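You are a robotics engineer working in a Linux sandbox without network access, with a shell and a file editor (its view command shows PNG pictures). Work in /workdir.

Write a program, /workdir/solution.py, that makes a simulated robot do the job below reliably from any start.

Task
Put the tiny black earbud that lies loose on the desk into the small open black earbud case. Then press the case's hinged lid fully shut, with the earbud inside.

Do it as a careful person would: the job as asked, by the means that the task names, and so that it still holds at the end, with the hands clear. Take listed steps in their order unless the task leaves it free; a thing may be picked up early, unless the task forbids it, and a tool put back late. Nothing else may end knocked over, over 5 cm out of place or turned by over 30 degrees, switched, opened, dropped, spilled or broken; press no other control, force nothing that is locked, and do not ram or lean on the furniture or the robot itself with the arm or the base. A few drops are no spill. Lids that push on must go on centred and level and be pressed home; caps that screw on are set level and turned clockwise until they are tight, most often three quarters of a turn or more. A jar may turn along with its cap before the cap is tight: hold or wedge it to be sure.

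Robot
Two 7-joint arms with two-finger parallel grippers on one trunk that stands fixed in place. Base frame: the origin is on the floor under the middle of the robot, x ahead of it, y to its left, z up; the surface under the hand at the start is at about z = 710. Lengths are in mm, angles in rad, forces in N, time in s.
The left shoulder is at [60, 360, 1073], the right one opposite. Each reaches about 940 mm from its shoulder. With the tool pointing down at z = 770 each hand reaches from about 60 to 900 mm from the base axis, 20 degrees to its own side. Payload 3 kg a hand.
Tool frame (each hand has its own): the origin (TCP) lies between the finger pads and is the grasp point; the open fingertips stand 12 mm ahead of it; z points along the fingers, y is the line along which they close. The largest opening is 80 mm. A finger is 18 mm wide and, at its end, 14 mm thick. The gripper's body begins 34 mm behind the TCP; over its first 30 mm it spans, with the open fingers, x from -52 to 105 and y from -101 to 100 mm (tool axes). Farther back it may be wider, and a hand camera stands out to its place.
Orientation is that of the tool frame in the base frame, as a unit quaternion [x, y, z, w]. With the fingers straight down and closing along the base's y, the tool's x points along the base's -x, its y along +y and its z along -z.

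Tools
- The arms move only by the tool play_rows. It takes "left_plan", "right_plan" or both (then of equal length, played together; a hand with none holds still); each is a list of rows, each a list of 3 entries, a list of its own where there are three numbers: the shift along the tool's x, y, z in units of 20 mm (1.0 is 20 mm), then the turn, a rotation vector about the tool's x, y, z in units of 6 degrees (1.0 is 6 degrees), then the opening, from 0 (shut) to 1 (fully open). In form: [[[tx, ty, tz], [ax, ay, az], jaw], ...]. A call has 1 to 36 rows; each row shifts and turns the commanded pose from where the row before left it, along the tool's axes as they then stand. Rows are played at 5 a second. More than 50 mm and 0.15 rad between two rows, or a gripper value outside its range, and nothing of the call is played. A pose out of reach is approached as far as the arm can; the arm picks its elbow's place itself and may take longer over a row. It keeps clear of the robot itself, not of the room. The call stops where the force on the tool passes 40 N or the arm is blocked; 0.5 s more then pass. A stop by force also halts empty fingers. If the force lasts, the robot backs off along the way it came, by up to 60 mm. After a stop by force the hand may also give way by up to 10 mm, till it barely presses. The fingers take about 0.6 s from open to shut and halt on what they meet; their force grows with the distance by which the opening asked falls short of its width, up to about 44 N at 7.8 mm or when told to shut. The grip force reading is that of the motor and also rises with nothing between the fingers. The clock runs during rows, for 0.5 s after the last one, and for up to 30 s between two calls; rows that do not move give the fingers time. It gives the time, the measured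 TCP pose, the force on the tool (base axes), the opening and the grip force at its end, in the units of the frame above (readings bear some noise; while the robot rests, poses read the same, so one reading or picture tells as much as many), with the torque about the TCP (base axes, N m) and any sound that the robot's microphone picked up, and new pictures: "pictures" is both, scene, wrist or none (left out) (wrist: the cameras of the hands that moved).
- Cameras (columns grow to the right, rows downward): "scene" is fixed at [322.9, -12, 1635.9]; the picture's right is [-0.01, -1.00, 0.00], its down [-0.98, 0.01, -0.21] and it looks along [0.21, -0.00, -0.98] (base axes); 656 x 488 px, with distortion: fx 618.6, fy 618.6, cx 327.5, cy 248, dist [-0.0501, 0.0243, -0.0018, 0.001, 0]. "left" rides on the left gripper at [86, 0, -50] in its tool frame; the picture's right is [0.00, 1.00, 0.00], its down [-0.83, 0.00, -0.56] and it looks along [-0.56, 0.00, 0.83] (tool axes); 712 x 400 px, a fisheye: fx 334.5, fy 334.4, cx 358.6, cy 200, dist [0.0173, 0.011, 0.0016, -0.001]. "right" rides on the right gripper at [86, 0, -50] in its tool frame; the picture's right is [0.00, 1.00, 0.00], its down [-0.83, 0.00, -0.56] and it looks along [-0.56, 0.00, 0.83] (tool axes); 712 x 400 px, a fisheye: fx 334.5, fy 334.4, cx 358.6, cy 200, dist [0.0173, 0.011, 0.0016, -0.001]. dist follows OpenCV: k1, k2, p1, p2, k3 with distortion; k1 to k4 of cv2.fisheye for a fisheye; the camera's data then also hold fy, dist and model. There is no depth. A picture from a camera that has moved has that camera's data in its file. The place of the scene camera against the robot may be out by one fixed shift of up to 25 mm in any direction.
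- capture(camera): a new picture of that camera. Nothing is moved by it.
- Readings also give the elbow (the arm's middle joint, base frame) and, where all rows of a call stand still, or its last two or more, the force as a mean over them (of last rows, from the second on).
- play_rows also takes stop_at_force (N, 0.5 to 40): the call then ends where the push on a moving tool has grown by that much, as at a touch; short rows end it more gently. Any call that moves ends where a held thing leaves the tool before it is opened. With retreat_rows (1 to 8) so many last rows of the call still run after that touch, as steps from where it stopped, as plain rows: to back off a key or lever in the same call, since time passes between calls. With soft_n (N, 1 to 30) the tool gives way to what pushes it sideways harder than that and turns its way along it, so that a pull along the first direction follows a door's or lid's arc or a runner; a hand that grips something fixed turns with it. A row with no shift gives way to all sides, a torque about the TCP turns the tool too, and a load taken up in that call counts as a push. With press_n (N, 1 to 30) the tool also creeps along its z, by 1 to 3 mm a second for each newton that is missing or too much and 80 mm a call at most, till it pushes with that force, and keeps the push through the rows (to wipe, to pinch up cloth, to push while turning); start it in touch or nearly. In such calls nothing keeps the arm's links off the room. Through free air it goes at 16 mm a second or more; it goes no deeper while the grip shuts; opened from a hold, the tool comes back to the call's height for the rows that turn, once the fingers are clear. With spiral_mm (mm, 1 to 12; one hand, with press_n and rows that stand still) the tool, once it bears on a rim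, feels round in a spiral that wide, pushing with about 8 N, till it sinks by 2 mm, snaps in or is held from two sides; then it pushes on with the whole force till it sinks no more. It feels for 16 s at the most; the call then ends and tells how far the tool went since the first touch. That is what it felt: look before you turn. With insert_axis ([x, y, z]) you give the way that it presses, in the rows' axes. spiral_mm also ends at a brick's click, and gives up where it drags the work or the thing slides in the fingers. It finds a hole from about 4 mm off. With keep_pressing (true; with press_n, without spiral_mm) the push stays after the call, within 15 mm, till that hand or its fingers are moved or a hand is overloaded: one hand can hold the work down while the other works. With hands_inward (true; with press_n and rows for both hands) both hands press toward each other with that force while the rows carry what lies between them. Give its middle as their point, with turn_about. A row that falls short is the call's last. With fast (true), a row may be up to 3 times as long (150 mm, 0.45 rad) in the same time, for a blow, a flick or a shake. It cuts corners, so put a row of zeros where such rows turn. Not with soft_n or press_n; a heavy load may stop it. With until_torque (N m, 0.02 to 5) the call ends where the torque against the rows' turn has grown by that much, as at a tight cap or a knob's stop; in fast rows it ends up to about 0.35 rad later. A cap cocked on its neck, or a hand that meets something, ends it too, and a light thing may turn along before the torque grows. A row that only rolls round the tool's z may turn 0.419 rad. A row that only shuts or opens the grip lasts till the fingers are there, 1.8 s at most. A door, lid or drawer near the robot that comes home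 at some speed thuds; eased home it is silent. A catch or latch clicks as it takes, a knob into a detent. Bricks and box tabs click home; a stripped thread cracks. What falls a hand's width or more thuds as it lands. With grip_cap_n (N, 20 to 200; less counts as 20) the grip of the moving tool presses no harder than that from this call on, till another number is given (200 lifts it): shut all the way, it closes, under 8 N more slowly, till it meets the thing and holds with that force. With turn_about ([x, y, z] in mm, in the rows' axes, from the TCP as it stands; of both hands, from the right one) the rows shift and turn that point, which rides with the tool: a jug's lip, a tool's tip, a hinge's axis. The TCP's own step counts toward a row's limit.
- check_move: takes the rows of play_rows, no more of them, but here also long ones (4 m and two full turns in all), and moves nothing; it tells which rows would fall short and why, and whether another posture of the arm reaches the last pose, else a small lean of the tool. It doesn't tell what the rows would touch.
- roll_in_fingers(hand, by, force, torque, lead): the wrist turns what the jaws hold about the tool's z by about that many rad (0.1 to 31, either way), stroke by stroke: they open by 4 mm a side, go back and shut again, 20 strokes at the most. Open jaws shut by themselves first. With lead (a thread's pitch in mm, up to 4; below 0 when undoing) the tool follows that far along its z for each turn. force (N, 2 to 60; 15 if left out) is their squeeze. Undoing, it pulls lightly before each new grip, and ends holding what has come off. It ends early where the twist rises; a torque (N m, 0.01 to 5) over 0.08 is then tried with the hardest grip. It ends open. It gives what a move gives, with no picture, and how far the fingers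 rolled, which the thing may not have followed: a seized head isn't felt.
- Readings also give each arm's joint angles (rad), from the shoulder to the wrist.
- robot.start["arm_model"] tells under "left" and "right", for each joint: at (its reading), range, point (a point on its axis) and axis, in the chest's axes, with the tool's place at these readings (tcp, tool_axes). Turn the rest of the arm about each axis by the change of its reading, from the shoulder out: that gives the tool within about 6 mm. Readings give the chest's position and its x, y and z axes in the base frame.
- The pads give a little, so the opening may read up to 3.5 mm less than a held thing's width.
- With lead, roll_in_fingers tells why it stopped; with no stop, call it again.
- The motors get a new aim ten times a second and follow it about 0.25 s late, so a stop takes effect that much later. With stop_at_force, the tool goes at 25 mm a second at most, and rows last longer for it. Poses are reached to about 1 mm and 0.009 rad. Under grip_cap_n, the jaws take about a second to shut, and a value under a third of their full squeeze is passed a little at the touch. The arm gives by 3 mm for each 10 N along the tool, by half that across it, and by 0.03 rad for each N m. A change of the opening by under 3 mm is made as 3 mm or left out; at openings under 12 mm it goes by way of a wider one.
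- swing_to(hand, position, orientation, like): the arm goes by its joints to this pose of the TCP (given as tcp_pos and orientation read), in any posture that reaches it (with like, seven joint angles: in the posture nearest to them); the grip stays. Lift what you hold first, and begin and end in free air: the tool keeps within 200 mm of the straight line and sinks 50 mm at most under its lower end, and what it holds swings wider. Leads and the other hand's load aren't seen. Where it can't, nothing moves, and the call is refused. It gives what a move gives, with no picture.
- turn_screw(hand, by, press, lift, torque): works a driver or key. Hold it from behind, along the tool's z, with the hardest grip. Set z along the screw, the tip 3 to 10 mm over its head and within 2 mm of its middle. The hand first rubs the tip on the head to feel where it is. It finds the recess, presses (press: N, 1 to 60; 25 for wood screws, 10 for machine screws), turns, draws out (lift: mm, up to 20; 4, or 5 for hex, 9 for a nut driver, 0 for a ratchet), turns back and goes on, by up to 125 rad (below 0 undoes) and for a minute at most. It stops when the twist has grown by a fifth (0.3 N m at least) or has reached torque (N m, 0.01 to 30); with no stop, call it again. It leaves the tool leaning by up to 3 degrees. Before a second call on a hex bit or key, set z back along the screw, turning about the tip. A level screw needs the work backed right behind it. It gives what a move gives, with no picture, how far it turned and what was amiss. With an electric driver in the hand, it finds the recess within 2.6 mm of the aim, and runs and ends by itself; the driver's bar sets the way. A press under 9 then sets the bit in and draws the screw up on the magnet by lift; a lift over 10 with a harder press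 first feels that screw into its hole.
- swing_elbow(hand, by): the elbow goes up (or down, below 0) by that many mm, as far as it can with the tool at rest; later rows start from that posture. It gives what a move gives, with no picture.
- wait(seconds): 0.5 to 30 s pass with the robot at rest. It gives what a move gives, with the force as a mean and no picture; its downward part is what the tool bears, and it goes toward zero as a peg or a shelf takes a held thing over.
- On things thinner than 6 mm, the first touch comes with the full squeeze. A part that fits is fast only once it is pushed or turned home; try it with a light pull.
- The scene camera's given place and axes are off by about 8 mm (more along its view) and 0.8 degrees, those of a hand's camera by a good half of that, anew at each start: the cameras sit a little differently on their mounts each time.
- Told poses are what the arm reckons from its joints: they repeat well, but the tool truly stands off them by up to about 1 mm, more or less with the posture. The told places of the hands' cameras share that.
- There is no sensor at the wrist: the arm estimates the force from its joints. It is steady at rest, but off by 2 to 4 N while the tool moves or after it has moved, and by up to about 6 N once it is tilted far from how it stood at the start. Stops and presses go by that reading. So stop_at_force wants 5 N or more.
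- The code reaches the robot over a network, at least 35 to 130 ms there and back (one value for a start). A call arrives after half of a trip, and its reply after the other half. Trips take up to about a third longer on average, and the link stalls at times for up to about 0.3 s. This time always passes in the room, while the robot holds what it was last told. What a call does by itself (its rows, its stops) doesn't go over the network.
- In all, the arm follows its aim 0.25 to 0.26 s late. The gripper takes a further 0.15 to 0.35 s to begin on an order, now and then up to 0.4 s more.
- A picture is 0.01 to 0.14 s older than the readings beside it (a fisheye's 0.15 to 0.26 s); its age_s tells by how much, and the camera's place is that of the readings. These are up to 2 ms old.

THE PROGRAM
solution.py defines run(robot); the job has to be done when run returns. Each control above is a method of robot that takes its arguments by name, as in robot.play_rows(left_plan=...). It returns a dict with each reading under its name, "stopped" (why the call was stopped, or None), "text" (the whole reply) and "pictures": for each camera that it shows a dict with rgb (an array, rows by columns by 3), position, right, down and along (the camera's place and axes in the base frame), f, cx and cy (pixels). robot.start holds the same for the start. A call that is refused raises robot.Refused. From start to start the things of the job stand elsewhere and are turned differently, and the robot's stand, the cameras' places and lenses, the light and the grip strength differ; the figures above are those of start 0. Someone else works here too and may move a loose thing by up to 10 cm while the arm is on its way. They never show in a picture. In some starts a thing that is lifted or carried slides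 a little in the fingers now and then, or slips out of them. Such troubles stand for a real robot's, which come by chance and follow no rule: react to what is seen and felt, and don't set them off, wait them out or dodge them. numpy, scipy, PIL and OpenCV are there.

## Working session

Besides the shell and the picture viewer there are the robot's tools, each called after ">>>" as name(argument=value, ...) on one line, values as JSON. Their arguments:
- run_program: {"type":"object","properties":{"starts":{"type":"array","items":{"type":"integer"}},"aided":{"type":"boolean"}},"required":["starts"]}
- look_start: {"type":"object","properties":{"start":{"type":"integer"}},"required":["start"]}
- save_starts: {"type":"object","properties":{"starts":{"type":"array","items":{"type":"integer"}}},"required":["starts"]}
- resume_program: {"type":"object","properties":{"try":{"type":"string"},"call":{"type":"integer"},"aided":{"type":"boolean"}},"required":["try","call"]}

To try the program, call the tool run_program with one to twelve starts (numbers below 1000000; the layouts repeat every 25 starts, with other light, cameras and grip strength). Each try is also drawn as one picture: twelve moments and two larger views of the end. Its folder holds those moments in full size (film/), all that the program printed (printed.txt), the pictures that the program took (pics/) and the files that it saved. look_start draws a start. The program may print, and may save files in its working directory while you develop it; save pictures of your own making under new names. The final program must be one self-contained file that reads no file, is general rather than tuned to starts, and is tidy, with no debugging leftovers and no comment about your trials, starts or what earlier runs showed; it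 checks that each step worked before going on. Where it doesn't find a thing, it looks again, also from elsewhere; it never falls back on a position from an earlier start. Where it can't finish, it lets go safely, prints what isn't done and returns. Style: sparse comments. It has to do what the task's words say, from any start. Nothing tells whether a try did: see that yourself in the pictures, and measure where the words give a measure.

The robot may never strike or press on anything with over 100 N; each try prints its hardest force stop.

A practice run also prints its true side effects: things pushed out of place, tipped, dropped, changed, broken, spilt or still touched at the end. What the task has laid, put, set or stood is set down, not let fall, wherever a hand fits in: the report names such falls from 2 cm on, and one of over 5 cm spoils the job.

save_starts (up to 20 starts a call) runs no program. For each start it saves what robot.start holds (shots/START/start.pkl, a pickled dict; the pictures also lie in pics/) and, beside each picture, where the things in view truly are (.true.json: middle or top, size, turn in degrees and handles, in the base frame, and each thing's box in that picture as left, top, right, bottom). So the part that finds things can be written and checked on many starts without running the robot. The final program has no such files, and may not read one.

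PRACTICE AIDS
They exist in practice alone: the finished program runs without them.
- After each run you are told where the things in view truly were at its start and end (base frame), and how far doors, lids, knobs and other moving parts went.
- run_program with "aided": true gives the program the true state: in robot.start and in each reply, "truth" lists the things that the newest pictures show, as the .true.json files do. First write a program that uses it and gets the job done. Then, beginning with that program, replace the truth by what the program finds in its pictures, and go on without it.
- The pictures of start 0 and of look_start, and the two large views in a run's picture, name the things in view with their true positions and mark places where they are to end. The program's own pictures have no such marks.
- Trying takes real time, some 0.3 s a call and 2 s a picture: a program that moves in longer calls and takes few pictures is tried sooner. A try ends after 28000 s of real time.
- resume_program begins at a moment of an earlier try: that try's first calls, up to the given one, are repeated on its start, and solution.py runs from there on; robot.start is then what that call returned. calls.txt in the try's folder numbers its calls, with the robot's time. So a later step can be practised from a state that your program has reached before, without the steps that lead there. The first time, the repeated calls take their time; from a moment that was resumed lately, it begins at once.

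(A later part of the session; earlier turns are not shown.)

>>> run_program(starts=[141,143,145,146,147,136])

```text
start 141: the program ran to its end; ended at 197 s after 73 calls; force stops 0; side effects: none; picture: runs/029_start141/film.png
truly, at the start (base frame, mm): earbud middle [690.0, -16.0, 716.0], turned 174.0 degrees; earbud case middle [628.0, 112.0, 720.0], turned -113.0 degrees; earbud case lid middle [653.0, 101.0, 747.0], turned to 100.0 degrees (shut 0.0, open 100.0); microphone mute button middle [671.0, 140.0, 893.0], slid to -0.0 (shut 0.0, open 2.0); microphone arm middle [685.0, 246.0, 813.0], turned to 0.0 degrees (shut -50.0, open 15.0); microphone middle [664.0, 124.0, 860.0], turned to -0.0 degrees (shut -10.0, open 45.0); left ctrl key middle [656.0, -296.0, 729.0], slid to -0.0 (shut 0.0, open 3.0); left shift key middle [675.0, -306.0, 730.0], slid to -0.0 (shut 0.0, open 3.0); caps key middle [694.0, -301.0, 731.0], slid to -0.0 (shut 0.0, open 3.0); tab key middle [713.0, -298.0, 732.0], slid to -0.0 (shut 0.0, open 3.0); tick key middle [732.0, -294.0, 733.0], slid to -0.0 (shut 0.0, open 3.0); sys key middle [656.0, -320.0, 729.0], slid to -0.0 (shut 0.0, open 3.0); a key middle [694.0, -327.0, 731.0], slid to -0.0 (shut 0.0, open 3.0); esc key middle [751.0, -294.0, 734.0], slid to -0.0 (shut 0.0, open 3.0); q key middle [713.0, -322.0, 732.0], slid to -0.0 (shut 0.0, open 3.0); one key middle [732.0, -313.0, 733.0], slid to -0.0 (shut 0.0, open 3.0)
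truly, at the end (base frame, mm): earbud case middle [586.0, 105.0, 720.0], turned -116.0 degrees; earbud case lid middle [586.0, 105.0, 736.0], turned to -0.0 degrees (shut 0.0, open 100.0); aluminium wrist rest middle [593.0, -440.0, 722.0], turned -90.0 degrees; space key middle [656.0, -415.0, 729.0], slid to -0.0 (shut 0.0, open 3.0); right alt key middle [656.0, -484.0, 729.0], slid to -0.0 (shut 0.0, open 3.0); microphone arm middle [685.0, 246.0, 813.0], turned to 0.0 degrees (shut -50.0, open 15.0); fn key middle [656.0, -503.0, 729.0], slid to -0.0 (shut 0.0, open 3.0); right ctrl key middle [656.0, -522.0, 729.0], slid to -0.0 (shut 0.0, open 3.0)
truly, parts that move: earbud case lid turns from 0 (shut) to 100 (open) degrees: 100 at the start, -0 to 100 on the way, -0 at the end; microphone mute button slides from 0 (shut) to 2 (open) mm: -0 at the start, -0 to -0 on the way, -0 at the end; microphone arm turns from -50 (shut) to 15 (open) degrees: 0 at the start, 0 to 0 on the way, 0 at the end; microphone turns from -10 (shut) to 45 (open) degrees: -0 at the start, -0 to -0 on the way, -0 at the end; left ctrl key slides from 0 (shut) to 3 (open) mm: -0 at the start, -0 to -0 on the way, -0 at the end; left shift key slides from 0 (shut) to 3 (open) mm: -0 at the start, -0 to -0 on the way, -0 at the end; caps key slides from 0 (shut) to 3 (open) mm: -0 at the start, -0 to -0 on the way, -0 at the end; tab key slides from 0 (shut) to 3 (open) mm: -0 at the start, -0 to -0 on the way, -0 at the end
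Done: the earbud is in the case and the lid is shut.

start 143: the program ran to its end; ended at 233 s after 81 calls; force stops 0; side effects: none; picture: runs/029_start143/film.png
truly, at the start (base frame, mm): earbud middle [646.0, 55.0, 716.0], turned -61.0 degrees; earbud case middle [485.0, 155.0, 720.0], turned 156.0 degrees; earbud case lid middle [474.0, 130.0, 747.0], turned to 100.0 degrees (shut 0.0, open 100.0); microphone forearm middle [656.0, 290.0, 884.0], turned to -0.0 degrees (shut -40.0, open 60.0); microphone arm middle [585.0, 296.0, 813.0], turned to 0.0 degrees (shut -50.0, open 15.0); microphone mute button middle [571.0, 191.0, 893.0], slid to -0.0 (shut 0.0, open 2.0); microphone middle [564.0, 174.0, 860.0], turned to -0.0 degrees (shut -10.0, open 45.0); headset middle [650.0, 435.0, 801.0], turned -90.0 degrees; left ctrl key middle [556.0, -246.0, 729.0], slid to -0.0 (shut 0.0, open 3.0); left shift key middle [575.0, -255.0, 730.0], slid to -0.0 (shut 0.0, open 3.0); caps key middle [594.0, -251.0, 731.0], slid to -0.0 (shut 0.0, open 3.0); sys key middle [556.0, -270.0, 729.0], slid to -0.0 (shut 0.0, open 3.0); tab key middle [613.0, -248.0, 732.0], slid to -0.0 (shut 0.0, open 3.0); tick key middle [632.0, -243.0, 733.0], slid to -0.0 (shut 0.0, open 3.0); a key middle [594.0, -277.0, 731.0], slid to -0.0 (shut 0.0, open 3.0); z key middle [575.0, -286.0, 730.0], slid to -0.0 (shut 0.0, open 3.0)
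truly, at the end (base frame, mm): earbud case middle [491.0, 129.0, 720.0], turned 166.0 degrees; earbud case lid middle [491.0, 129.0, 736.0], turned to 0.1 degrees (shut 0.0, open 100.0); microphone arm middle [585.0, 296.0, 813.0], turned to 0.0 degrees (shut -50.0, open 15.0); microphone mute button middle [571.0, 191.0, 893.0], slid to -0.0 (shut 0.0, open 2.0); microphone forearm middle [656.0, 290.0, 884.0], turned to -0.0 degrees (shut -40.0, open 60.0); aluminium wrist rest middle [493.0, -390.0, 722.0], turned -90.0 degrees; microphone middle [564.0, 174.0, 860.0], turned to -0.0 degrees (shut -10.0, open 45.0); right alt key middle [556.0, -433.0, 729.0], slid to -0.0 (shut 0.0, open 3.0); fn key middle [556.0, -452.0, 729.0], slid to -0.0 (shut 0.0, open 3.0); right ctrl key middle [556.0, -471.0, 729.0], slid to -0.0 (shut 0.0, open 3.0); left key middle [556.0, -490.0, 729.0], slid to -0.0 (shut 0.0, open 3.0); down key middle [556.0, -509.0, 729.0], slid to -0.0 (shut 0.0, open 3.0); space key middle [556.0, -365.0, 729.0], slid to -0.0 (shut 0.0, open 3.0); dot key middle [575.0, -438.0, 730.0], slid to -0.0 (shut 0.0, open 3.0); slash key middle [575.0, -457.0, 730.0], slid to -0.0 (shut 0.0, open 3.0); comma key middle [575.0, -419.0, 730.0], slid to -0.0 (shut 0.0, open 3.0)
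truly, parts that move: earbud case lid turns from 0 (shut) to 100 (open) degrees: 100 at the start, -0 to 100 on the way, 0.1 at the end; microphone forearm turns from -40 (shut) to 60 (open) degrees: -0 at the start, -0 to -0 on the way, -0 at the end; microphone arm turns from -50 (shut) to 15 (open) degrees: 0 at the start, 0 to 0 on the way, 0 at the end; microphone mute button slides from 0 (shut) to 2 (open) mm: -0 at the start, -0 to -0 on the way, -0 at the end; microphone turns from -10 (shut) to 45 (open) degrees: -0 at the start, -0 to -0 on the way, -0 at the end; left ctrl key slides from 0 (shut) to 3 (open) mm: -0 at the start, -0 to -0 on the way, -0 at the end; left shift key slides from 0 (shut) to 3 (open) mm: -0 at the start, -0 to -0 on the way, -0 at the end; caps key slides from 0 (shut) to 3 (open) mm: -0 at the start, -0 to -0 on the way, -0 at the end
Done: the earbud is in the case and the lid is shut.

start 145: the program ran to its end; ended at 150 s after 64 calls; force stops 0; side effects: none; picture: runs/029_start145/film.png
truly, at the start (base frame, mm): earbud middle [456.0, 52.0, 716.0], turned 159.0 degrees; earbud case middle [498.0, 127.0, 720.0], turned 175.0 degrees; earbud case lid middle [496.0, 100.0, 747.0], turned to 100.0 degrees (shut 0.0, open 100.0); microphone mute button middle [571.0, 190.0, 893.0], slid to -0.0 (shut 0.0, open 2.0); brown phone middle [807.0, -109.0, 828.0], turned 1.0 degrees; microphone arm middle [585.0, 296.0, 813.0], turned to 0.0 degrees (shut -50.0, open 15.0); microphone middle [564.0, 174.0, 860.0], turned to -0.0 degrees (shut -10.0, open 45.0); microphone forearm middle [656.0, 290.0, 884.0], turned to -0.0 degrees (shut -40.0, open 60.0); steel tumbler middle [761.0, 56.0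, 796.0], turned -90.0 degrees; esc key middle [651.0, -244.0, 734.0], slid to -0.0 (shut 0.0, open 3.0); tick key middle [632.0, -244.0, 733.0], slid to -0.0 (shut 0.0, open 3.0); tab key middle [613.0, -248.0, 732.0], slid to -0.0 (shut 0.0, open 3.0); function one key middle [651.0, -263.0, 734.0], slid to -0.0 (shut 0.0, open 3.0); one key middle [632.0, -263.0, 733.0], slid to -0.0 (shut 0.0, open 3.0); caps key middle [594.0, -251.0, 731.0], slid to -0.0 (shut 0.0, open 3.0); headset middle [650.0, 435.0, 801.0], turned -90.0 degrees
truly, at the end (base frame, mm): earbud middle [478.0, 88.0, 720.0], turned 179.0 degrees; earbud case middle [492.0, 95.0, 720.0], turned 179.0 degrees; earbud case lid middle [492.0, 95.0, 736.0], turned to -0.0 degrees (shut 0.0, open 100.0); microphone mute button middle [571.0, 190.0, 893.0], slid to -0.0 (shut 0.0, open 2.0); microphone arm middle [585.0, 296.0, 813.0], turned to 0.0 degrees (shut -50.0, open 15.0); microphone forearm middle [656.0, 290.0, 884.0], turned to -0.0 degrees (shut -40.0, open 60.0); aluminium wrist rest middle [493.0, -390.0, 722.0], turned -90.0 degrees; microphone middle [564.0, 174.0, 860.0], turned to -0.0 degrees (shut -10.0, open 45.0); right alt key middle [556.0, -434.0, 729.0], slid to -0.0 (shut 0.0, open 3.0); fn key middle [556.0, -453.0, 729.0], slid to -0.0 (shut 0.0, open 3.0); right ctrl key middle [556.0, -472.0, 729.0], slid to -0.0 (shut 0.0, open 3.0); left key middle [556.0, -491.0, 729.0], slid to -0.0 (shut 0.0, open 3.0); down key middle [556.0, -510.0, 729.0], slid to -0.0 (shut 0.0, open 3.0); space key middle [556.0, -365.0, 729.0], slid to -0.0 (shut 0.0, open 3.0); dot key middle [575.0, -438.0, 730.0], slid to -0.0 (shut 0.0, open 3.0); slash key middle [575.0, -457.0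, 730.0], slid to -0.0 (shut 0.0, open 3.0)
truly, parts that move: earbud case lid turns from 0 (shut) to 100 (open) degrees: 100 at the start, -0 to 100 on the way, -0 at the end; microphone mute button slides from 0 (shut) to 2 (open) mm: -0 at the start, -0 to -0 on the way, -0 at the end; microphone arm turns from -50 (shut) to 15 (open) degrees: 0 at the start, 0 to 0 on the way, 0 at the end; microphone turns from -10 (shut) to 45 (open) degrees: -0 at the start, -0 to -0 on the way, -0 at the end; microphone forearm turns from -40 (shut) to 60 (open) degrees: -0 at the start, -0 to -0 on the way, -0 at the end; esc key slides from 0 (shut) to 3 (open) mm: -0 at the start, -0 to -0 on the way, -0 at the end; tick key slides from 0 (shut) to 3 (open) mm: -0 at the start, -0 to -0 on the way, -0 at the end; tab key slides from 0 (shut) to 3 (open) mm: -0 at the start, -0 to -0 on the way, -0 at the end
Done: the earbud is in the case and the lid is shut.

start 146: the program ran to its end; ended at 163 s after 63 calls; force stops 0; side effects: none; picture: runs/029_start146/film.png
truly, at the start (base frame, mm): earbud middle [363.0, -70.0, 716.0], turned 152.0 degrees; earbud case middle [487.0, 107.0, 720.0], turned -45.0 degrees; earbud case lid middle [506.0, 126.0, 747.0], turned to 100.0 degrees (shut 0.0, open 100.0); brown phone middle [607.0, -159.0, 828.0], turned 1.0 degrees; microphone forearm middle [456.0, 240.0, 884.0], turned to -0.0 degrees (shut -40.0, open 60.0); headset middle [450.0, 385.0, 801.0], turned -90.0 degrees; microphone arm middle [385.0, 246.0, 813.0], turned to 0.0 degrees (shut -50.0, open 15.0); small monitor middle [628.0, -418.0, 846.0], turned to -0.0 degrees (shut 0.0, open 20.0); steel tumbler middle [561.0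, 6.0, 796.0], turned -90.0 degrees; lantern dial middle [772.0, 199.0, 848.0], turned to 120.0 degrees (shut 0.0, open 180.0); lantern handle middle [772.0, 199.0, 836.0], turned to 0.0 degrees (shut -80.0, open 80.0); wide monitor middle [745.0, -424.0, 1135.0], turned to 0.0 degrees (shut -5.0, open 5.0); microphone mute button middle [371.0, 140.0, 893.0], slid to -0.0 (shut 0.0, open 2.0); table lantern middle [772.0, 199.0, 777.0], turned -98.0 degrees; esc key middle [451.0, -294.0, 734.0], slid to -0.0 (shut 0.0, open 3.0); microphone middle [364.0, 124.0, 860.0], turned to -0.0 degrees (shut -10.0, open 45.0)
truly, at the end (base frame, mm): earbud case middle [480.0, 93.0, 720.0], turned -54.0 degrees; earbud case lid middle [480.0, 93.0, 736.0], turned to -0.0 degrees (shut 0.0, open 100.0); microphone forearm middle [456.0, 240.0, 884.0], turned to -0.0 degrees (shut -40.0, open 60.0); headset middle [450.0, 385.0, 801.0], turned -90.0 degrees; microphone arm middle [385.0, 246.0, 813.0], turned to 0.0 degrees (shut -50.0, open 15.0); small monitor middle [628.0, -418.0, 846.0], turned to -0.0 degrees (shut 0.0, open 20.0); u key middle [413.0, -436.0, 732.0], slid to -0.0 (shut 0.0, open 3.0); j key middle [394.0, -441.0, 731.0], slid to -0.0 (shut 0.0, open 3.0); i key middle [413.0, -455.0, 732.0], slid to -0.0 (shut 0.0, open 3.0); h key middle [394.0, -422.0, 731.0], slid to -0.0 (shut 0.0, open 3.0); y key middle [413.0, -417.0, 732.0], slid to -0.0 (shut 0.0, open 3.0); k key middle [394.0, -460.0, 731.0], slid to -0.0 (shut 0.0, open 3.0); eight key middle [432.0, -446.0, 733.0], slid to -0.0 (shut 0.0, open 3.0); seven key middle [432.0, -427.0, 733.0], slid to -0.0 (shut 0.0, open 3.0); n key middle [375.0, -431.0, 730.0], slid to -0.0 (shut 0.0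, open 3.0); m key middle [375.0, -450.0, 730.0], slid to -0.0 (shut 0.0, open 3.0)
truly, parts that move: earbud case lid turns from 0 (shut) to 100 (open) degrees: 100 at the start, -0 to 100 on the way, -0 at the end; microphone forearm turns from -40 (shut) to 60 (open) degrees: -0 at the start, -0 to -0 on the way, -0 at the end; microphone arm turns from -50 (shut) to 15 (open) degrees: 0 at the start, 0 to 0 on the way, 0 at the end; small monitor turns from 0 (shut) to 20 (open) degrees: -0 at the start, -0 to -0 on the way, -0 at the end; lantern dial turns from 0 (shut) to 180 (open) degrees: 120 at the start, 120 to 120 on the way, 120 at the end; lantern handle turns from -80 (shut) to 80 (open) degrees: 0 at the start, 0 to 0 on the way, 0 at the end; wide monitor turns from -5 (shut) to 5 (open) degrees: 0 at the start, 0 to 0 on the way, 0 at the end; microphone mute button slides from 0 (shut) to 2 (open) mm: -0 at the start, -0 to -0 on the way, -0 at the end
Done: the earbud is in the case and the lid is shut.

start 147: the program ran to its end; ended at 272 s after 99 calls; force stops 0; side effects: none; picture: runs/029_start147/film.png
truly, at the start (base frame, mm): earbud middle [625.0, 5.0, 716.0], turned -54.0 degrees; earbud case middle [470.0, 111.0, 720.0], turned -79.0 degrees; earbud case lid middle [497.0, 116.0, 747.0], turned to 100.0 degrees (shut 0.0, open 100.0); microphone forearm middle [606.0, 290.0, 884.0], turned to -0.0 degrees (shut -40.0, open 60.0); microphone arm middle [535.0, 296.0, 813.0], turned to 0.0 degrees (shut -50.0, open 15.0); microphone mute button middle [521.0, 191.0, 893.0], slid to -0.0 (shut 0.0, open 2.0); headset middle [600.0, 435.0, 801.0], turned -90.0 degrees; microphone middle [514.0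, 174.0, 860.0], turned to -0.0 degrees (shut -10.0, open 45.0); brown phone middle [757.0, -109.0, 828.0], turned 1.0 degrees; tick key middle [582.0, -243.0, 733.0], slid to -0.0 (shut 0.0, open 3.0); tab key middle [563.0, -248.0, 732.0], slid to -0.0 (shut 0.0, open 3.0); caps key middle [544.0, -251.0, 731.0], slid to -0.0 (shut 0.0, open 3.0); esc key middle [601.0, -243.0, 734.0], slid to -0.0 (shut 0.0, open 3.0); left ctrl key middle [506.0, -246.0, 729.0], slid to -0.0 (shut 0.0, open 3.0); left shift key middle [525.0, -255.0, 730.0], slid to -0.0 (shut 0.0, open 3.0); one key middle [582.0, -262.0, 733.0], slid to -0.0 (shut 0.0, open 3.0)
truly, at the end (base frame, mm): earbud case middle [433.0, 113.0, 720.0], turned -79.0 degrees; earbud case lid middle [433.0, 113.0, 736.0], turned to -0.0 degrees (shut 0.0, open 100.0); microphone forearm middle [606.0, 290.0, 884.0], turned to -0.0 degrees (shut -40.0, open 60.0); microphone arm middle [535.0, 296.0, 813.0], turned to 0.0 degrees (shut -50.0, open 15.0); microphone mute button middle [521.0, 191.0, 893.0], slid to -0.0 (shut 0.0, open 2.0); microphone middle [514.0, 174.0, 860.0], turned to -0.0 degrees (shut -10.0, open 45.0); aluminium wrist rest middle [443.0, -390.0, 722.0], turned -90.0 degrees; headset middle [600.0, 435.0, 801.0], turned -90.0 degrees; right alt key middle [506.0, -433.0, 729.0], slid to -0.0 (shut 0.0, open 3.0); fn key middle [506.0, -452.0, 729.0], slid to -0.0 (shut 0.0, open 3.0); right ctrl key middle [506.0, -471.0, 729.0], slid to -0.0 (shut 0.0, open 3.0); left key middle [506.0, -490.0, 729.0], slid to -0.0 (shut 0.0, open 3.0); dot key middle [525.0, -438.0, 730.0], slid to -0.0 (shut 0.0, open 3.0); slash key middle [525.0, -457.0, 730.0], slid to -0.0 (shut 0.0,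 open 3.0); comma key middle [525.0, -419.0, 730.0], slid to -0.0 (shut 0.0, open 3.0); down key middle [506.0, -509.0, 729.0], slid to -0.0 (shut 0.0, open 3.0)
truly, parts that move: earbud case lid turns from 0 (shut) to 100 (open) degrees: 100 at the start, -0 to 100 on the way, -0 at the end; microphone forearm turns from -40 (shut) to 60 (open) degrees: -0 at the start, -0 to -0 on the way, -0 at the end; microphone arm turns from -50 (shut) to 15 (open) degrees: 0 at the start, 0 to 0 on the way, 0 at the end; microphone mute button slides from 0 (shut) to 2 (open) mm: -0 at the start, -0 to -0 on the way, -0 at the end; microphone turns from -10 (shut) to 45 (open) degrees: -0 at the start, -0 to -0 on the way, -0 at the end; tick key slides from 0 (shut) to 3 (open) mm: -0 at the start, -0 to -0 on the way, -0 at the end; tab key slides from 0 (shut) to 3 (open) mm: -0 at the start, -0 to -0 on the way, -0 at the end; caps key slides from 0 (shut) to 3 (open) mm: -0 at the start, -0 to -0 on the way, -0 at the end
Trying again: the case is not seen where it was.
Trying again: the case is not seen where it was.
Done: the earbud is in the case and the lid is shut.

start 136: the program ran to its end; ended at 217 s after 78 calls; force stops 0; side effects: none; picture: runs/029_start136/film.png
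truly, at the start (base frame, mm): earbud middle [605.0, -28.0, 716.0], turned -177.0 degrees; earbud case middle [525.0, 127.0, 720.0], turned -171.0 degrees; earbud case lid middle [529.0, 100.0, 747.0], turned to 100.0 degrees (shut 0.0, open 100.0); microphone forearm middle [656.0, 240.0, 884.0], turned to -0.0 degrees (shut -40.0, open 60.0); microphone arm middle [585.0, 246.0, 813.0], turned to 0.0 degrees (shut -50.0, open 15.0); microphone mute button middle [571.0, 141.0, 893.0], slid to -0.0 (shut 0.0, open 2.0); tick key middle [632.0, -293.0, 733.0], slid to -0.0 (shut 0.0, open 3.0); tab key middle [613.0, -298.0, 732.0], slid to -0.0 (shut 0.0, open 3.0); brown phone middle [807.0, -159.0, 828.0], turned 1.0 degrees; caps key middle [594.0, -301.0, 731.0], slid to -0.0 (shut 0.0, open 3.0); esc key middle [651.0, -293.0, 734.0], slid to -0.0 (shut 0.0, open 3.0); left ctrl key middle [556.0, -296.0, 729.0], slid to -0.0 (shut 0.0, open 3.0); left shift key middle [575.0, -305.0, 730.0], slid to -0.0 (shut 0.0, open 3.0); one key middle [632.0, -312.0, 733.0], slid to -0.0 (shut 0.0, open 3.0); function one key middle [651.0, -312.0, 734.0], slid to -0.0 (shut 0.0, open 3.0); q key middle [613.0, -322.0, 732.0], slid to -0.0 (shut 0.0, open 3.0)
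truly, at the end (base frame, mm): earbud case middle [491.0, 127.0, 720.0], turned -154.0 degrees; earbud case lid middle [491.0, 127.0, 736.0], turned to -0.0 degrees (shut 0.0, open 100.0); aluminium wrist rest middle [493.0, -440.0, 722.0], turned -90.0 degrees; microphone arm middle [585.0, 246.0, 813.0], turned to 0.0 degrees (shut -50.0, open 15.0); microphone forearm middle [656.0, 240.0, 884.0], turned to -0.0 degrees (shut -40.0, open 60.0); space key middle [556.0, -415.0, 729.0], slid to -0.0 (shut 0.0, open 3.0); right alt key middle [556.0, -483.0, 729.0], slid to -0.0 (shut 0.0, open 3.0); fn key middle [556.0, -502.0, 729.0], slid to -0.0 (shut 0.0, open 3.0); microphone mute button middle [571.0, 141.0, 893.0], slid to -0.0 (shut 0.0, open 2.0); n key middle [575.0, -431.0, 730.0], slid to -0.0 (shut 0.0, open 3.0); m key middle [575.0, -450.0, 730.0], slid to -0.0 (shut 0.0, open 3.0); right ctrl key middle [556.0, -521.0, 729.0], slid to -0.0 (shut 0.0, open 3.0); b key middle [575.0, -412.0, 730.0], slid to -0.0 (shut 0.0, open 3.0); comma key middle [575.0, -469.0, 730.0], slid to -0.0 (shut 0.0, open 3.0); v key middle [575.0, -393.0, 730.0], slid to -0.0 (shut 0.0, open 3.0); dot key middle [575.0, -488.0, 730.0], slid to -0.0 (shut 0.0, open 3.0)
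truly, parts that move: earbud case lid turns from 0 (shut) to 100 (open) degrees: 100 at the start, -0 to 100 on the way, -0 at the end; microphone forearm turns from -40 (shut) to 60 (open) degrees: -0 at the start, -0 to -0 on the way, -0 at the end; microphone arm turns from -50 (shut) to 15 (open) degrees: 0 at the start, 0 to 0 on the way, 0 at the end; microphone mute button slides from 0 (shut) to 2 (open) mm: -0 at the start, -0 to -0 on the way, -0 at the end; tick key slides from 0 (shut) to 3 (open) mm: -0 at the start, -0 to -0 on the way, -0 at the end; tab key slides from 0 (shut) to 3 (open) mm: -0 at the start, -0 to -0 on the way, -0 at the end; caps key slides from 0 (shut) to 3 (open) mm: -0 at the start, -0 to -0 on the way, -0 at the end; esc key slides from 0 (shut) to 3 (open) mm: -0 at the start, -0 to -0 on the way, -0 at the end
Done: the earbud is in the case and the lid is shut.
```

```bash
sleep 500; wc -l /tmp/mr0.txt /tmp/mr1.txt; cat /tmp/mr0.txt /tmp/mr1.txt | grep -E "FAIL|not drawn|Trace|Error" | sed 's/room.*t[0-9]* //' | cut -c1-230
```

```text
   69 /tmp/mr0.txt
   43 /tmp/mr1.txt
  112 total
seed 4 case [580. 125.] -44 bud [471.  50.] | 18 FAIL the case back.
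seed 13 case [657.  93.] 161 bud [514. -59.] | 22 FAIL no safe way to grip the earbud.
seed 28 case [664.  84.] -61 bud [460. -65.] | 16 FAIL the case back.
seed 33 case [593. 112.] -51 bud [513.  46.] | 21 FAIL no safe way to grip the earbud.
seed 35 case [568. 117.] -180 bud [677. -55.] | 2 FAIL no safe way to grip the earbud.
seed 37 case [566. 126.] -141 bud [467. -37.] | 17 FAIL no safe way to grip the earbud.
seed 106 case [474. -43.] -130 bud [562. 123.] | 13 FAIL no safe way to grip the earbud.
seed 123 case [648. 115.] 140 bud [518.  93.] | 17 FAIL the earbud in.
seed 130 case [483.  -7.] -16 bud [549.  79.] | 18 FAIL draw[p-12 r31 30mm] draw[p-12 r60 30mm] draw[p12 r53 30mm] draw[p-12 r52 30mm] draw[p12 r55 30mm] draw[p-12 r47 30mm] draw[p12 r64 30mm] draw[p-12 r41 30mm] draw[p12 r54 30mm
seed 136 case [481. -44.] 2 bud [540.  96.] | 24 FAIL no safe way to grip the earbud.
```

```bash
cd /workdir; ps aux | grep mr.py | head; wc -l /tmp/mr0.txt /tmp/mr1.txt; grep -h FAIL /tmp/mr0.txt /tmp/mr1.txt | cut -c1-220; wc -l src/* solution.py; cat dev/build.sh
```

```text
agent     8905  0.0  0.0   4320  2676 ?        S    17:02   0:00 grep mr.py
   69 /tmp/mr0.txt
   44 /tmp/mr1.txt
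  113 total
seed 4 case [580. 125.] -44 bud [471.  50.] | 18 FAIL room 3 j 0.25 rows 526 laden 31 z49 stray 1.82 t79 drawL[p-30 r3 30mm] drawL[p48 r3 75mm] gripL[p48 r28 o46 d-7] putL[p48 r17 fall18 tilt0] shutL[p6 r21] shutL[p0 r27
seed 13 case [657.  93.] 161 bud [514. -59.] | 22 FAIL room 12 j 0.22 rows 170 laden 0 z0 stray 0.00 t108 no safe way to grip the earbud.
seed 28 case [664.  84.] -61 bud [460. -65.] | 16 FAIL room 8 j 0.37 rows 362 laden 43 z51 stray 1.43 t26 draw[p-12 r8 90mm] grip[p6 r31 o46 d-3] put[p6 r16 fall11 tilt0] shut[p0 r28] shut[p0 r30] no safe way to put the 
seed 33 case [593. 112.] -51 bud [513.  46.] | 21 FAIL room 30 j 0.27 rows 121 laden 0 z0 stray 0.00 t72 no safe way to grip the earbud.
seed 35 case [568. 117.] -180 bud [677. -55.] | 2 FAIL room 26 j 0.33 rows 118 laden 0 z0 stray 0.00 t49 no safe way to grip the earbud.
seed 37 case [566. 126.] -141 bud [467. -37.] | 17 FAIL room 22 j 0.21 rows 121 laden 0 z0 stray 0.00 t67 no safe way to grip the earbud.
seed 106 case [474. -43.] -130 bud [562. 123.] | 13 FAIL room 35 j 0.30 rows 118 laden 0 z0 stray 0.00 t31 no safe way to grip the earbud.
seed 123 case [648. 115.] 140 bud [518.  93.] | 17 FAIL room 7 j 0.15 rows 622 laden 140 z223 stray 2.16 t201 draw[p-12 r10 105mm] grip[p-24 r7 o80 d25] LAY LAY draw[p12 r21 30mm] grip[p-6 r26 o46 d-12] put[p-6 r30 fall1
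seed 130 case [483.  -7.] -16 bud [549.  79.] | 18 FAIL room 19 j 0.29 rows 1055 laden 0 z0 stray 0.49 t859 draw[p-12 r31 30mm] draw[p-12 r60 30mm] draw[p12 r53 30mm] draw[p-12 r52 30mm] draw[p12 r55 30mm] draw[p-12 r47 
seed 136 case [481. -44.] 2 bud [540.  96.] | 24 FAIL room 33 j 0.33 rows 114 laden 0 z0 stray 0.00 t38 no safe way to grip the earbud.
   271 src/a_geometry.py
   313 src/b_vision.py
   127 src/c_arm.py
   413 src/d_plan.py
   347 src/e_job.py
  1471 solution.py
  2942 total
#!/bin/bash
cd /workdir
case $1 in
 aided) cat src/a_geometry.py src/c_arm.py src/d_plan.py src/e_job.py dev/aided.py > solution.py;;
 rec) cat src/a_geometry.py src/b_vision.py src/c_arm.py src/d_plan.py src/e_job.py dev/rec.py > solution.py;;
 inject) cat src/a_geometry.py src/b_vision.py src/c_arm.py src/d_plan.py src/e_job.py dev/rec.py dev/inject.py > solution.py;;
 final) cat src/a_geometry.py src/b_vision.py src/c_arm.py src/d_plan.py src/e_job.py > solution.py;;
esac
wc -l solution.py
```

```bash
cd /workdir; cat src/a_geometry.py src/c_arm.py
```

```text
"""Put the loose earbud into its open case, then press the lid shut.

Lengths are in mm and angles in degrees. The place of a thing is [x, y, z, yaw], with the lid's
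angle added for the case. A hand pose is [x, y, z, yaw, pitch, opening].
"""
import functools

import cv2
import numpy as np
from scipy import ndimage, optimize, signal, sparse, spatial
from scipy.spatial.transform import Rotation

DESK = 710.0
MAT = 4.0

CASE_HALF = np.array([32.65, 17.65])
CASE_CORNER, CASE_WALL, CASE_FLOOR, CASE_RIM = 14.0, 2.4, 3.5, 20.0
HINGE = np.array([0.0, 17.2, CASE_RIM])
LID, LID_LENGTH, LID_OPEN = 12.3, 36.0, 100.0
UPRIGHT, LEANING = 58, 48  # a lid that stands steeper than the first is drawn over to the second
BUD_RADIUS, BUD_HEIGHT = 9.0, 12.0

PITCHES = np.arange(-48, 49, 6)
RELEASE = 5.0  # the jaws open by this much to let go inside the case
ROOMY, TIGHT, GRAZING = 22.0, 7.0, 3.0  # distances from the furniture: wanted, usual least, last resort

SPAN = np.array([1, 1, 1, 2.7, 3, 0.3])
REGRIP, BARRED = 35, 1e6  # costs, as the planner counts them
RANDOM = np.random.default_rng(0)


class Retry(Exception):
    """A step did not work; look again and start it anew."""


class OutOfReach(Retry):
    """The working hand has no safe way to do a step."""


# ---------------------------------------------------------------- geometry

def unit(v):
    return v / np.linalg.norm(v, axis=-1, keepdims=True)


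def wrap(angle, period=360):
    return (angle + period / 2) % period - period / 2


def combine(*choices):
    return np.stack(np.meshgrid(*choices, indexing="ij"), -1).reshape(-1, len(choices)).astype(float)


def heading(angle):
    return np.stack([np.cos(np.radians(angle)), np.sin(np.radians(angle))], -1)


def turn(axis, angle):
    c, s = heading(angle)
    return np.array([[c, -s, 0], [s, c, 0], [0, 0, 1]] if axis == "z" else [[1, 0, 0], [0, c, -s], [0, s, c]])


def to_world(points, place):
    return points @ turn("z", place[3]).T + place[:3]


def to_local(points, place):
    return (points - place[:3]) @ turn("z", place[3])


def attach(poses, place):
    """Poses given in a thing's frame, in the base frame."""
    return np.concatenate([to_world(poses[..., :3], place), poses[..., 3:] + [place[3], 0, 0]], -1)


def tool_axes(pose):
    yaw, pitch = np.radians(pose[..., 3]), np.radians(pose[..., 4])
    c, s, level, lean = np.cos(yaw), np.sin(yaw), np.cos(pitch), np.sin(pitch)
    columns = ([-c * level, -s * level, lean], [-s, c, 0 * c], [-c * lean, -s * lean, -level])
    return np.stack([np.stack(column, -1) for column in columns], -1)


def shifted(poses, by):
    return poses + np.concatenate([by, np.zeros_like(by)], -1)


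def raised(poses, by):
    return poses + [0, 0, by, 0, 0, 0]


def opened(poses, opening):
    return poses * [1, 1, 1, 1, 1, 0] + [0, 0, 0, 0, 0, opening]


def span(a, b):
    """About how far the hand's outer parts go between two poses."""
    return np.linalg.norm((b - a) * SPAN, axis=-1)


def between(path, step):
    """Evenly spaced poses along the path or paths, without the first."""
    legs = [np.linspace(a, b, int(span(a, b).max(initial=0) // step) + 2)[1:] for a, b in zip(path[:-1], path[1:])]
    return np.concatenate([np.asarray(path)[:0], *legs])


def box_points(low, high, step):
    points = combine(*(np.linspace(a, b, int((b - a) / step) + 2) for a, b in zip(low, high)))
    return points[((points == low) | (points == high)).any(1)]


def circle(radius, z, count):
    angle = np.linspace(0, 2 * np.pi, count, endpoint=False)
    return np.c_[radius * np.cos(angle), radius * np.sin(angle), np.full(count, z)]


def box_gap(points, low, high, corner=0.0):
    """Signed distance from a box whose upright edges are rounded."""
    x, y, z = np.moveaxis(np.maximum(np.subtract(low, points), np.subtract(points, high)), -1, 0)
    return edge_gap(edge_gap(x + corner, y + corner) - corner, z)


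def rod_gap(points, a, b, radius, far_radius=None):
    length = np.linalg.norm(np.subtract(b, a))
    offset = points - a
    along = offset @ np.subtract(b, a) / length
    across = np.sqrt(np.maximum((offset ** 2).sum(-1) - along ** 2, 0))
    across -= np.interp(along, [0, length], [radius, far_radius or radius])
    return edge_gap(across, np.maximum(-along, along - length))


def edge_gap(a, b):
    return np.hypot(np.maximum(a, 0), np.maximum(b, 0)) + np.minimum(np.maximum(a, b), 0)


def lid_gap(points, case):
    shut = (to_local(points, case) - HINGE) @ turn("x", -case[4]) + HINGE
    return box_gap(shut, [-CASE_HALF[0], HINGE[1] - LID_LENGTH, CASE_RIM], [*CASE_HALF, CASE_RIM + LID], CASE_CORNER)


def case_gap(points, case):
    gap = np.linalg.norm(points - case[:3], axis=-1) - 75
    near = gap < 30
    local, inner = to_local(points[near], case), CASE_HALF - CASE_WALL
    body = np.maximum(box_gap(local, [*-CASE_HALF, 0], [*CASE_HALF, CASE_RIM], CASE_CORNER),
                      -box_gap(local, [*-inner, CASE_FLOOR], [*inner, 99], CASE_CORNER - CASE_WALL))
    gap[near] = np.minimum(body, lid_gap(points[near], case))
    return gap


def bud_gap(points, bud):
    return rod_gap(points, bud[:3], bud[:3] + [0, 0, BUD_HEIGHT], BUD_RADIUS)


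# ---------------------------------------------------------------- the hand's shape, in the tool frame

def marked(points, side):
    """Points with a fourth entry: 1 or -1 on a finger, 0 where they don't move with the jaws."""
    return np.c_[points * [1, side or 1, 1], np.full(len(points), side)]


FINGER_TIP = box_points([-8.75, 0, -4.6], [8.75, 14.3, 12], 4.5)
FINGER_LINK = np.array([(x, 12 + out * 10 + y, -4.6 - back) for x, y, back, out in
                        ((x, y, back, min(back / 16.4, 1)) for x, y, back in
                         box_points([-10.5, -4, 3], [10.5, 4.5, 29], 7))])
FINGERS = np.vstack([marked(part, side) for side in (1, -1) for part in (FINGER_TIP, FINGER_LINK)])
TIP_SKIN = np.vstack([marked(box_points([-8.75, 0, -4.6], [8.75, 14.3, 12], 0.8), side) for side in (1, -1)])
PALM = marked(np.vstack([
    box_points([-21, -102, -118], [21, 102, -34], 17),
    box_points([-53, -17, -85], [-30, 17, -47], 18),
    box_points([72, -15, -85], [106, 15, -50], 18),
    box_points([-22, -92, -160], [22, -45, -118], 24),
    np.linspace([25, 0, -103], [75, 0, -80], 5),
    circle(33, -95, 10),
    *(circle(45, z, 14) for z in range(-112, -300, -22))]), 0)
HAND = np.vstack([FINGERS, PALM])
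CAMERA, SIGHT = np.array([86, 0, -50]), np.array([-0.56, 0, 0.83])


def placed(shape, poses):
    axes = np.swapaxes(tool_axes(poses), -1, -2)
    spread = shape[:, 3:] * (poses[..., None, 5:] / 2 * axes[..., 1:2, :])
    return shape[:, :3] @ axes + spread + poses[..., None, :3]


def least(gap, shape, poses):
    """The smallest gap of any point of the shape, for each pose."""
    flat = poses.reshape(-1, 6)
    gaps = [gap(placed(shape, flat[i:i + 200])).min(1) for i in range(0, len(flat), 200)]
    return np.concatenate(gaps or [[]]).reshape(poses.shape[:-1])


def tip_drop(pitch):
    """How far the lowest corner of a finger lies under the TCP."""
    return 12 * np.cos(np.radians(pitch)) + 8.75 * np.abs(np.sin(np.radians(pitch)))


def held_bud(pitch):
    """The earbud's points in the tool frame after a grip at that pitch."""
    points = np.vstack([circle(BUD_RADIUS - inset, z, 8) for z, inset in ((0, 2), (3, 0.5), (9, 0.5), (BUD_HEIGHT, 2))])
    return marked((points - [0, 0, 1.5 + tip_drop(pitch)]) @ tool_axes(np.array([0, 0, 0, 0, pitch])), 0)


# ---------------------------------------------------------------- the workstation

class Room:
    """The desk and what stands on it, laid out from the near left corner of its mat."""

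    FRONT, LEFT, MAT_DEPTH = -4.5, 397.5, 338.5
    MIC = np.array([121.5, 216.5, 149.5])
    MIC_AXIS = np.array([-0.385, -0.894, -0.232])
    CELL, FIRST_CELL = 8.0, np.array([-400, -480, -10])

    def __init__(self, corner):
        self.corner = corner
        cells = np.moveaxis(np.indices((135, 150, 85)), 0, -1) * self.CELL + self.FIRST_CELL
        self.field = np.array([self.furniture(layer) for layer in cells], np.float32)

    def furniture(self, p):
        mic, axis = self.MIC, self.MIC_AXIS
        return np.min([
            rod_gap(p, mic + 75 * axis, mic + 63 * axis, 21, 28),
            rod_gap(p, mic + 63 * axis, mic - 65 * axis, 28),
            rod_gap(p, mic - 60 * axis, mic - 130 * axis, 20),
            rod_gap(p, [157, 310, 178], [258, 357, 174], 19),  # the microphone's boom
            rod_gap(p, [33, 325, 90], [248, 352, 115], 15),
            rod_gap(p, [33, 325, 0], [33, 325, 110], 20),
            rod_gap(p, [248, 352, 90], [248, 352, 195], 20),
            box_gap(p, [-18, 285, -20], [65, 361, 20]),
            rod_gap(p, [318.5, 98.5, 0], [318.5, 98.5, 172], 31, 42),  # tumbler
            box_gap(p, [160, 385, -20], [255, 570, 192]),  # headset
            box_gap(p, [2, -600, -20], [228, -162, 28]),  # keyboard
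            box_gap(p, [342, -900, -20], [800, 22, 165]),  # phone, monitors and their riser
            box_gap(p, [362, -900, -20], [800, 152, 100]),
            box_gap(p, [447, -900, 220], [800, 158, 700]),
            box_gap(p, [455, 220, -20], [800, 370, 280])], 0)  # lamp

    def gap(self, points):
        cells = np.moveaxis((to_local(points, self.corner) - self.FIRST_CELL) / self.CELL, -1, 0)
        return ndimage.map_coordinates(self.field, cells, order=1, mode="nearest", prefilter=False)

    def mat_gap(self, points):
        return box_gap(to_local(points, self.corner), [0, -900, -400], [self.MAT_DEPTH, 0, MAT], 8)

    def ground_gap(self, points):
        """Distance from the desk top, the mat and the robot's own shelf."""
        gap = points[..., 2] - DESK
        low = gap < 60
        desk = edge_gap(gap[low], -3 - self.from_edge(points[low]))
        shelf = box_gap(points[low], [-500, -900, 0], [185, 900, 742])
        gap[low] = np.min([desk, self.mat_gap(points[low]), shelf], 0)
        return gap

    def sky(self, places):
        """How much room there is above the places."""
        return self.gap(places[:, None, :3] + np.outer([70, 110, 150, 190], [0, 0, 1])).min(1)

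    def bay(self, sky=62):
        """Points of the bare desk with that much room above them."""
        points = to_world(combine(range(40, 180, 10), range(45, 200, 10), [0]), self.corner)
        return points[self.sky(points) > sky]

    def from_mat_edge(self, points):
        return np.abs(self.mat_gap(points * [1, 1, 0] + [0, 0, DESK - 200]))

    def level(self, points):
        return DESK + MAT * (self.mat_gap(points * [1, 1, 0] + [0, 0, DESK]) < 0)

    def from_edge(self, points):
        local = to_local(points, self.corner)
        return np.minimum(local[..., 0] - self.FRONT, self.LEFT - local[..., 1])


# ---------------------------------------------------------------- one arm

class Arm:
    def __init__(self, robot, side):
        self.robot, self.side = robot, side
        model = robot.start["arm_model"][side]
        chest, origin = np.array(robot.start["chest axes"]), np.array(robot.start["chest position"])
        self.zero, self.limits = np.array(model["at"]), np.array(model["range"])
        self.pivots, self.axes = np.array(model["point"]) @ chest + origin, unit(np.array(model["axis"]) @ chest)
        self.tcp, self.tool = np.array(model["tcp"]) @ chest + origin, (np.array(model["tool_axes"]) @ chest).T
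        self.home = np.array([390, 440 if side == "left" else -440, 1080, 0, 0, 80.0])
        self.mount = np.zeros(6)
        self.calibrated = self.squeezing = self.clicked = False
        self.reply = robot.start
        self.pose = np.zeros(6)
        self.resync()

    def receive(self, reply):
        self.reply = reply
        self.clicked |= any(line.startswith("heard") and "click" in line for line in reply["text"].splitlines())

    def read(self, name):
        return np.array(self.reply[f"{self.side}_{name}"], float)

    def measured(self):
        return self.read("tcp_pos"), Rotation.from_quat(self.read("orientation")).as_matrix()

    def resync(self):
        self.aim = position, axes = self.measured()
        yaw = np.degrees(np.arctan2(-axes[0, 1], axes[1, 1]))
        pitch = np.degrees(np.arctan2(axes[2, 0], -axes[2, 2]))
        self.pose = np.r_[position, self.pose[3] + wrap(yaw - self.pose[3]), pitch, self.read("width")]

    def play(self, poses, hold=0, **options):
        """One row for each pose; a stop raises Retry."""
        poses = list(poses) + [poses[-1]] * hold
        for first in range(0, len(poses), 36):
            rows = []
            for pose in poses[first:first + 36]:
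                (position, axes), self.aim, self.pose = self.aim, (pose[:3], tool_axes(pose)), pose
                twist = Rotation.from_matrix(axes.T @ self.aim[1]).as_rotvec(degrees=True)
                jaw = 0.0 if self.squeezing else float(np.clip(pose[5] / 80, 0, 1))
                rows.append([((pose[:3] - position) @ axes / 20).tolist(), (twist / 6).tolist(), jaw])
            try:
                self.receive(self.robot.play_rows(**{f"{self.side}_plan": rows}, **options))
            except self.robot.Refused as refusal:
                self.resync()
                raise Retry(f"a move was refused: {refusal}")
            if self.reply["stopped"] or "now the measured one" in self.reply["text"]:
                self.resync()
                raise Retry(f"the arm stopped: {self.reply['stopped']}")

    def move(self, *path, step=8.0, **options):
        poses = []
        for goal in path:
            start = poses[-1] if poses else self.pose
            if span(start, goal) > 0.01 or not poses:
                poses += [*between(np.array([start, goal]), step), goal]
        self.play(poses, **options)

    def rest(self):
        self.receive(self.robot.wait(seconds=0.5))

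    def squeeze(self):
        self.squeezing = True
        self.play([self.pose], hold=9, grip_cap_n=20)
        self.pose = opened(self.pose, self.read("width"))
        return self.pose[5]

    def release(self, opening):
        self.squeezing = False
        self.play([opened(self.pose, opening)], hold=4)

    def unwrapped(self, strokes):
        """The strokes with their yaw in the turn that suits the last joint."""
        way = np.sign(self.axes[6] @ self.tool[:, 2])
        middle = self.pose[3] + way * np.degrees(self.read("joint angles")[6] - self.limits[6].mean())
        strokes = strokes.copy()
        strokes[..., 3] += middle + wrap(strokes[:, :1, 3] - middle) - strokes[:, :1, 3]
        return strokes

    def within_reach(self, poses):
        """A quick test: whether the wrist can lie within an arm's length of the shoulder."""
        along = tool_axes(poses)[..., 2]
        offset = poses[..., :3] - 207 * along - self.pivots[0]
        ahead = (offset * along).sum(-1)
        return np.hypot(np.linalg.norm(offset - ahead[..., None] * along, axis=-1) - 88, ahead) < 716

    def chain(self, joints):
        axes, shift = np.tile(np.eye(3), (len(joints), 1, 1)), np.zeros((len(joints), 3))
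        pivots, hinges = [], []
        for pivot, axis, angle in zip(self.pivots, self.axes, (joints - self.zero).T):
            pivots.append(axes @ pivot + shift)
            hinges.append(axes @ axis)
            axes = axes @ Rotation.from_rotvec(np.outer(angle, axis)).as_matrix()
            shift = pivots[-1] - axes @ pivot
        return axes @ self.tcp + shift, axes @ self.tool, np.array(pivots), np.array(hinges)

    def slack(self, room, path, jump=False):
        """Joint travel (rad) left at each step along paths, moving as the controller does; below 0 where one fails.

        With jump, the way to a path's first pose doesn't count.
        """
        path = np.concatenate([np.broadcast_to(self.pose, path[:1].shape), path])
        joints = np.tile(self.read("joint angles"), (path.shape[1], 1))
        low, high = self.limits.T.copy()
        low[3] = 0.6  # the arm is stretched out near this elbow angle
        slack = []
        lead = len(between(path[:2], 25)) - 1 if jump else 0
        for poses in between(path, 25):
            for sweep in range(5):
                tcp, axes, pivots, hinges = self.chain(joints)
                twist = Rotation.from_matrix(tool_axes(poses) @ np.swapaxes(axes, 1, 2)).as_rotvec()
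                error = np.c_[(poses[:, :3] - tcp) / 1000, twist]
                jacobian = np.concatenate([np.cross(hinges, tcp - pivots) / 1000, hinges], -1).transpose(1, 2, 0)
                square = jacobian @ np.swapaxes(jacobian, 1, 2) + 1e-5 * np.eye(6)
                change = (np.swapaxes(jacobian, 1, 2) @ np.linalg.solve(square, error[..., None]))[..., 0]
                joints = joints + change / np.maximum(np.abs(change).max(1, keepdims=True) / 0.3, 1)
                if sweep and np.mean(np.abs(error).max(1) < 0.02) > 0.9:
                    break
            elbow, wrist, offset = pivots[3], pivots[4], hinges[5] * 78
            links = np.array([wrist, wrist + offset, wrist + offset + 0.25 * (elbow - wrist), (wrist + elbow) / 2, elbow])
            failed = (room.gap(links).min(0) < 68) | (np.abs(error).max(1) > 0.02)
            slack.append(np.where(failed, -1, np.minimum(joints - low, high - joints).min(1) - 0.1))
        return np.array(slack[lead:])
```

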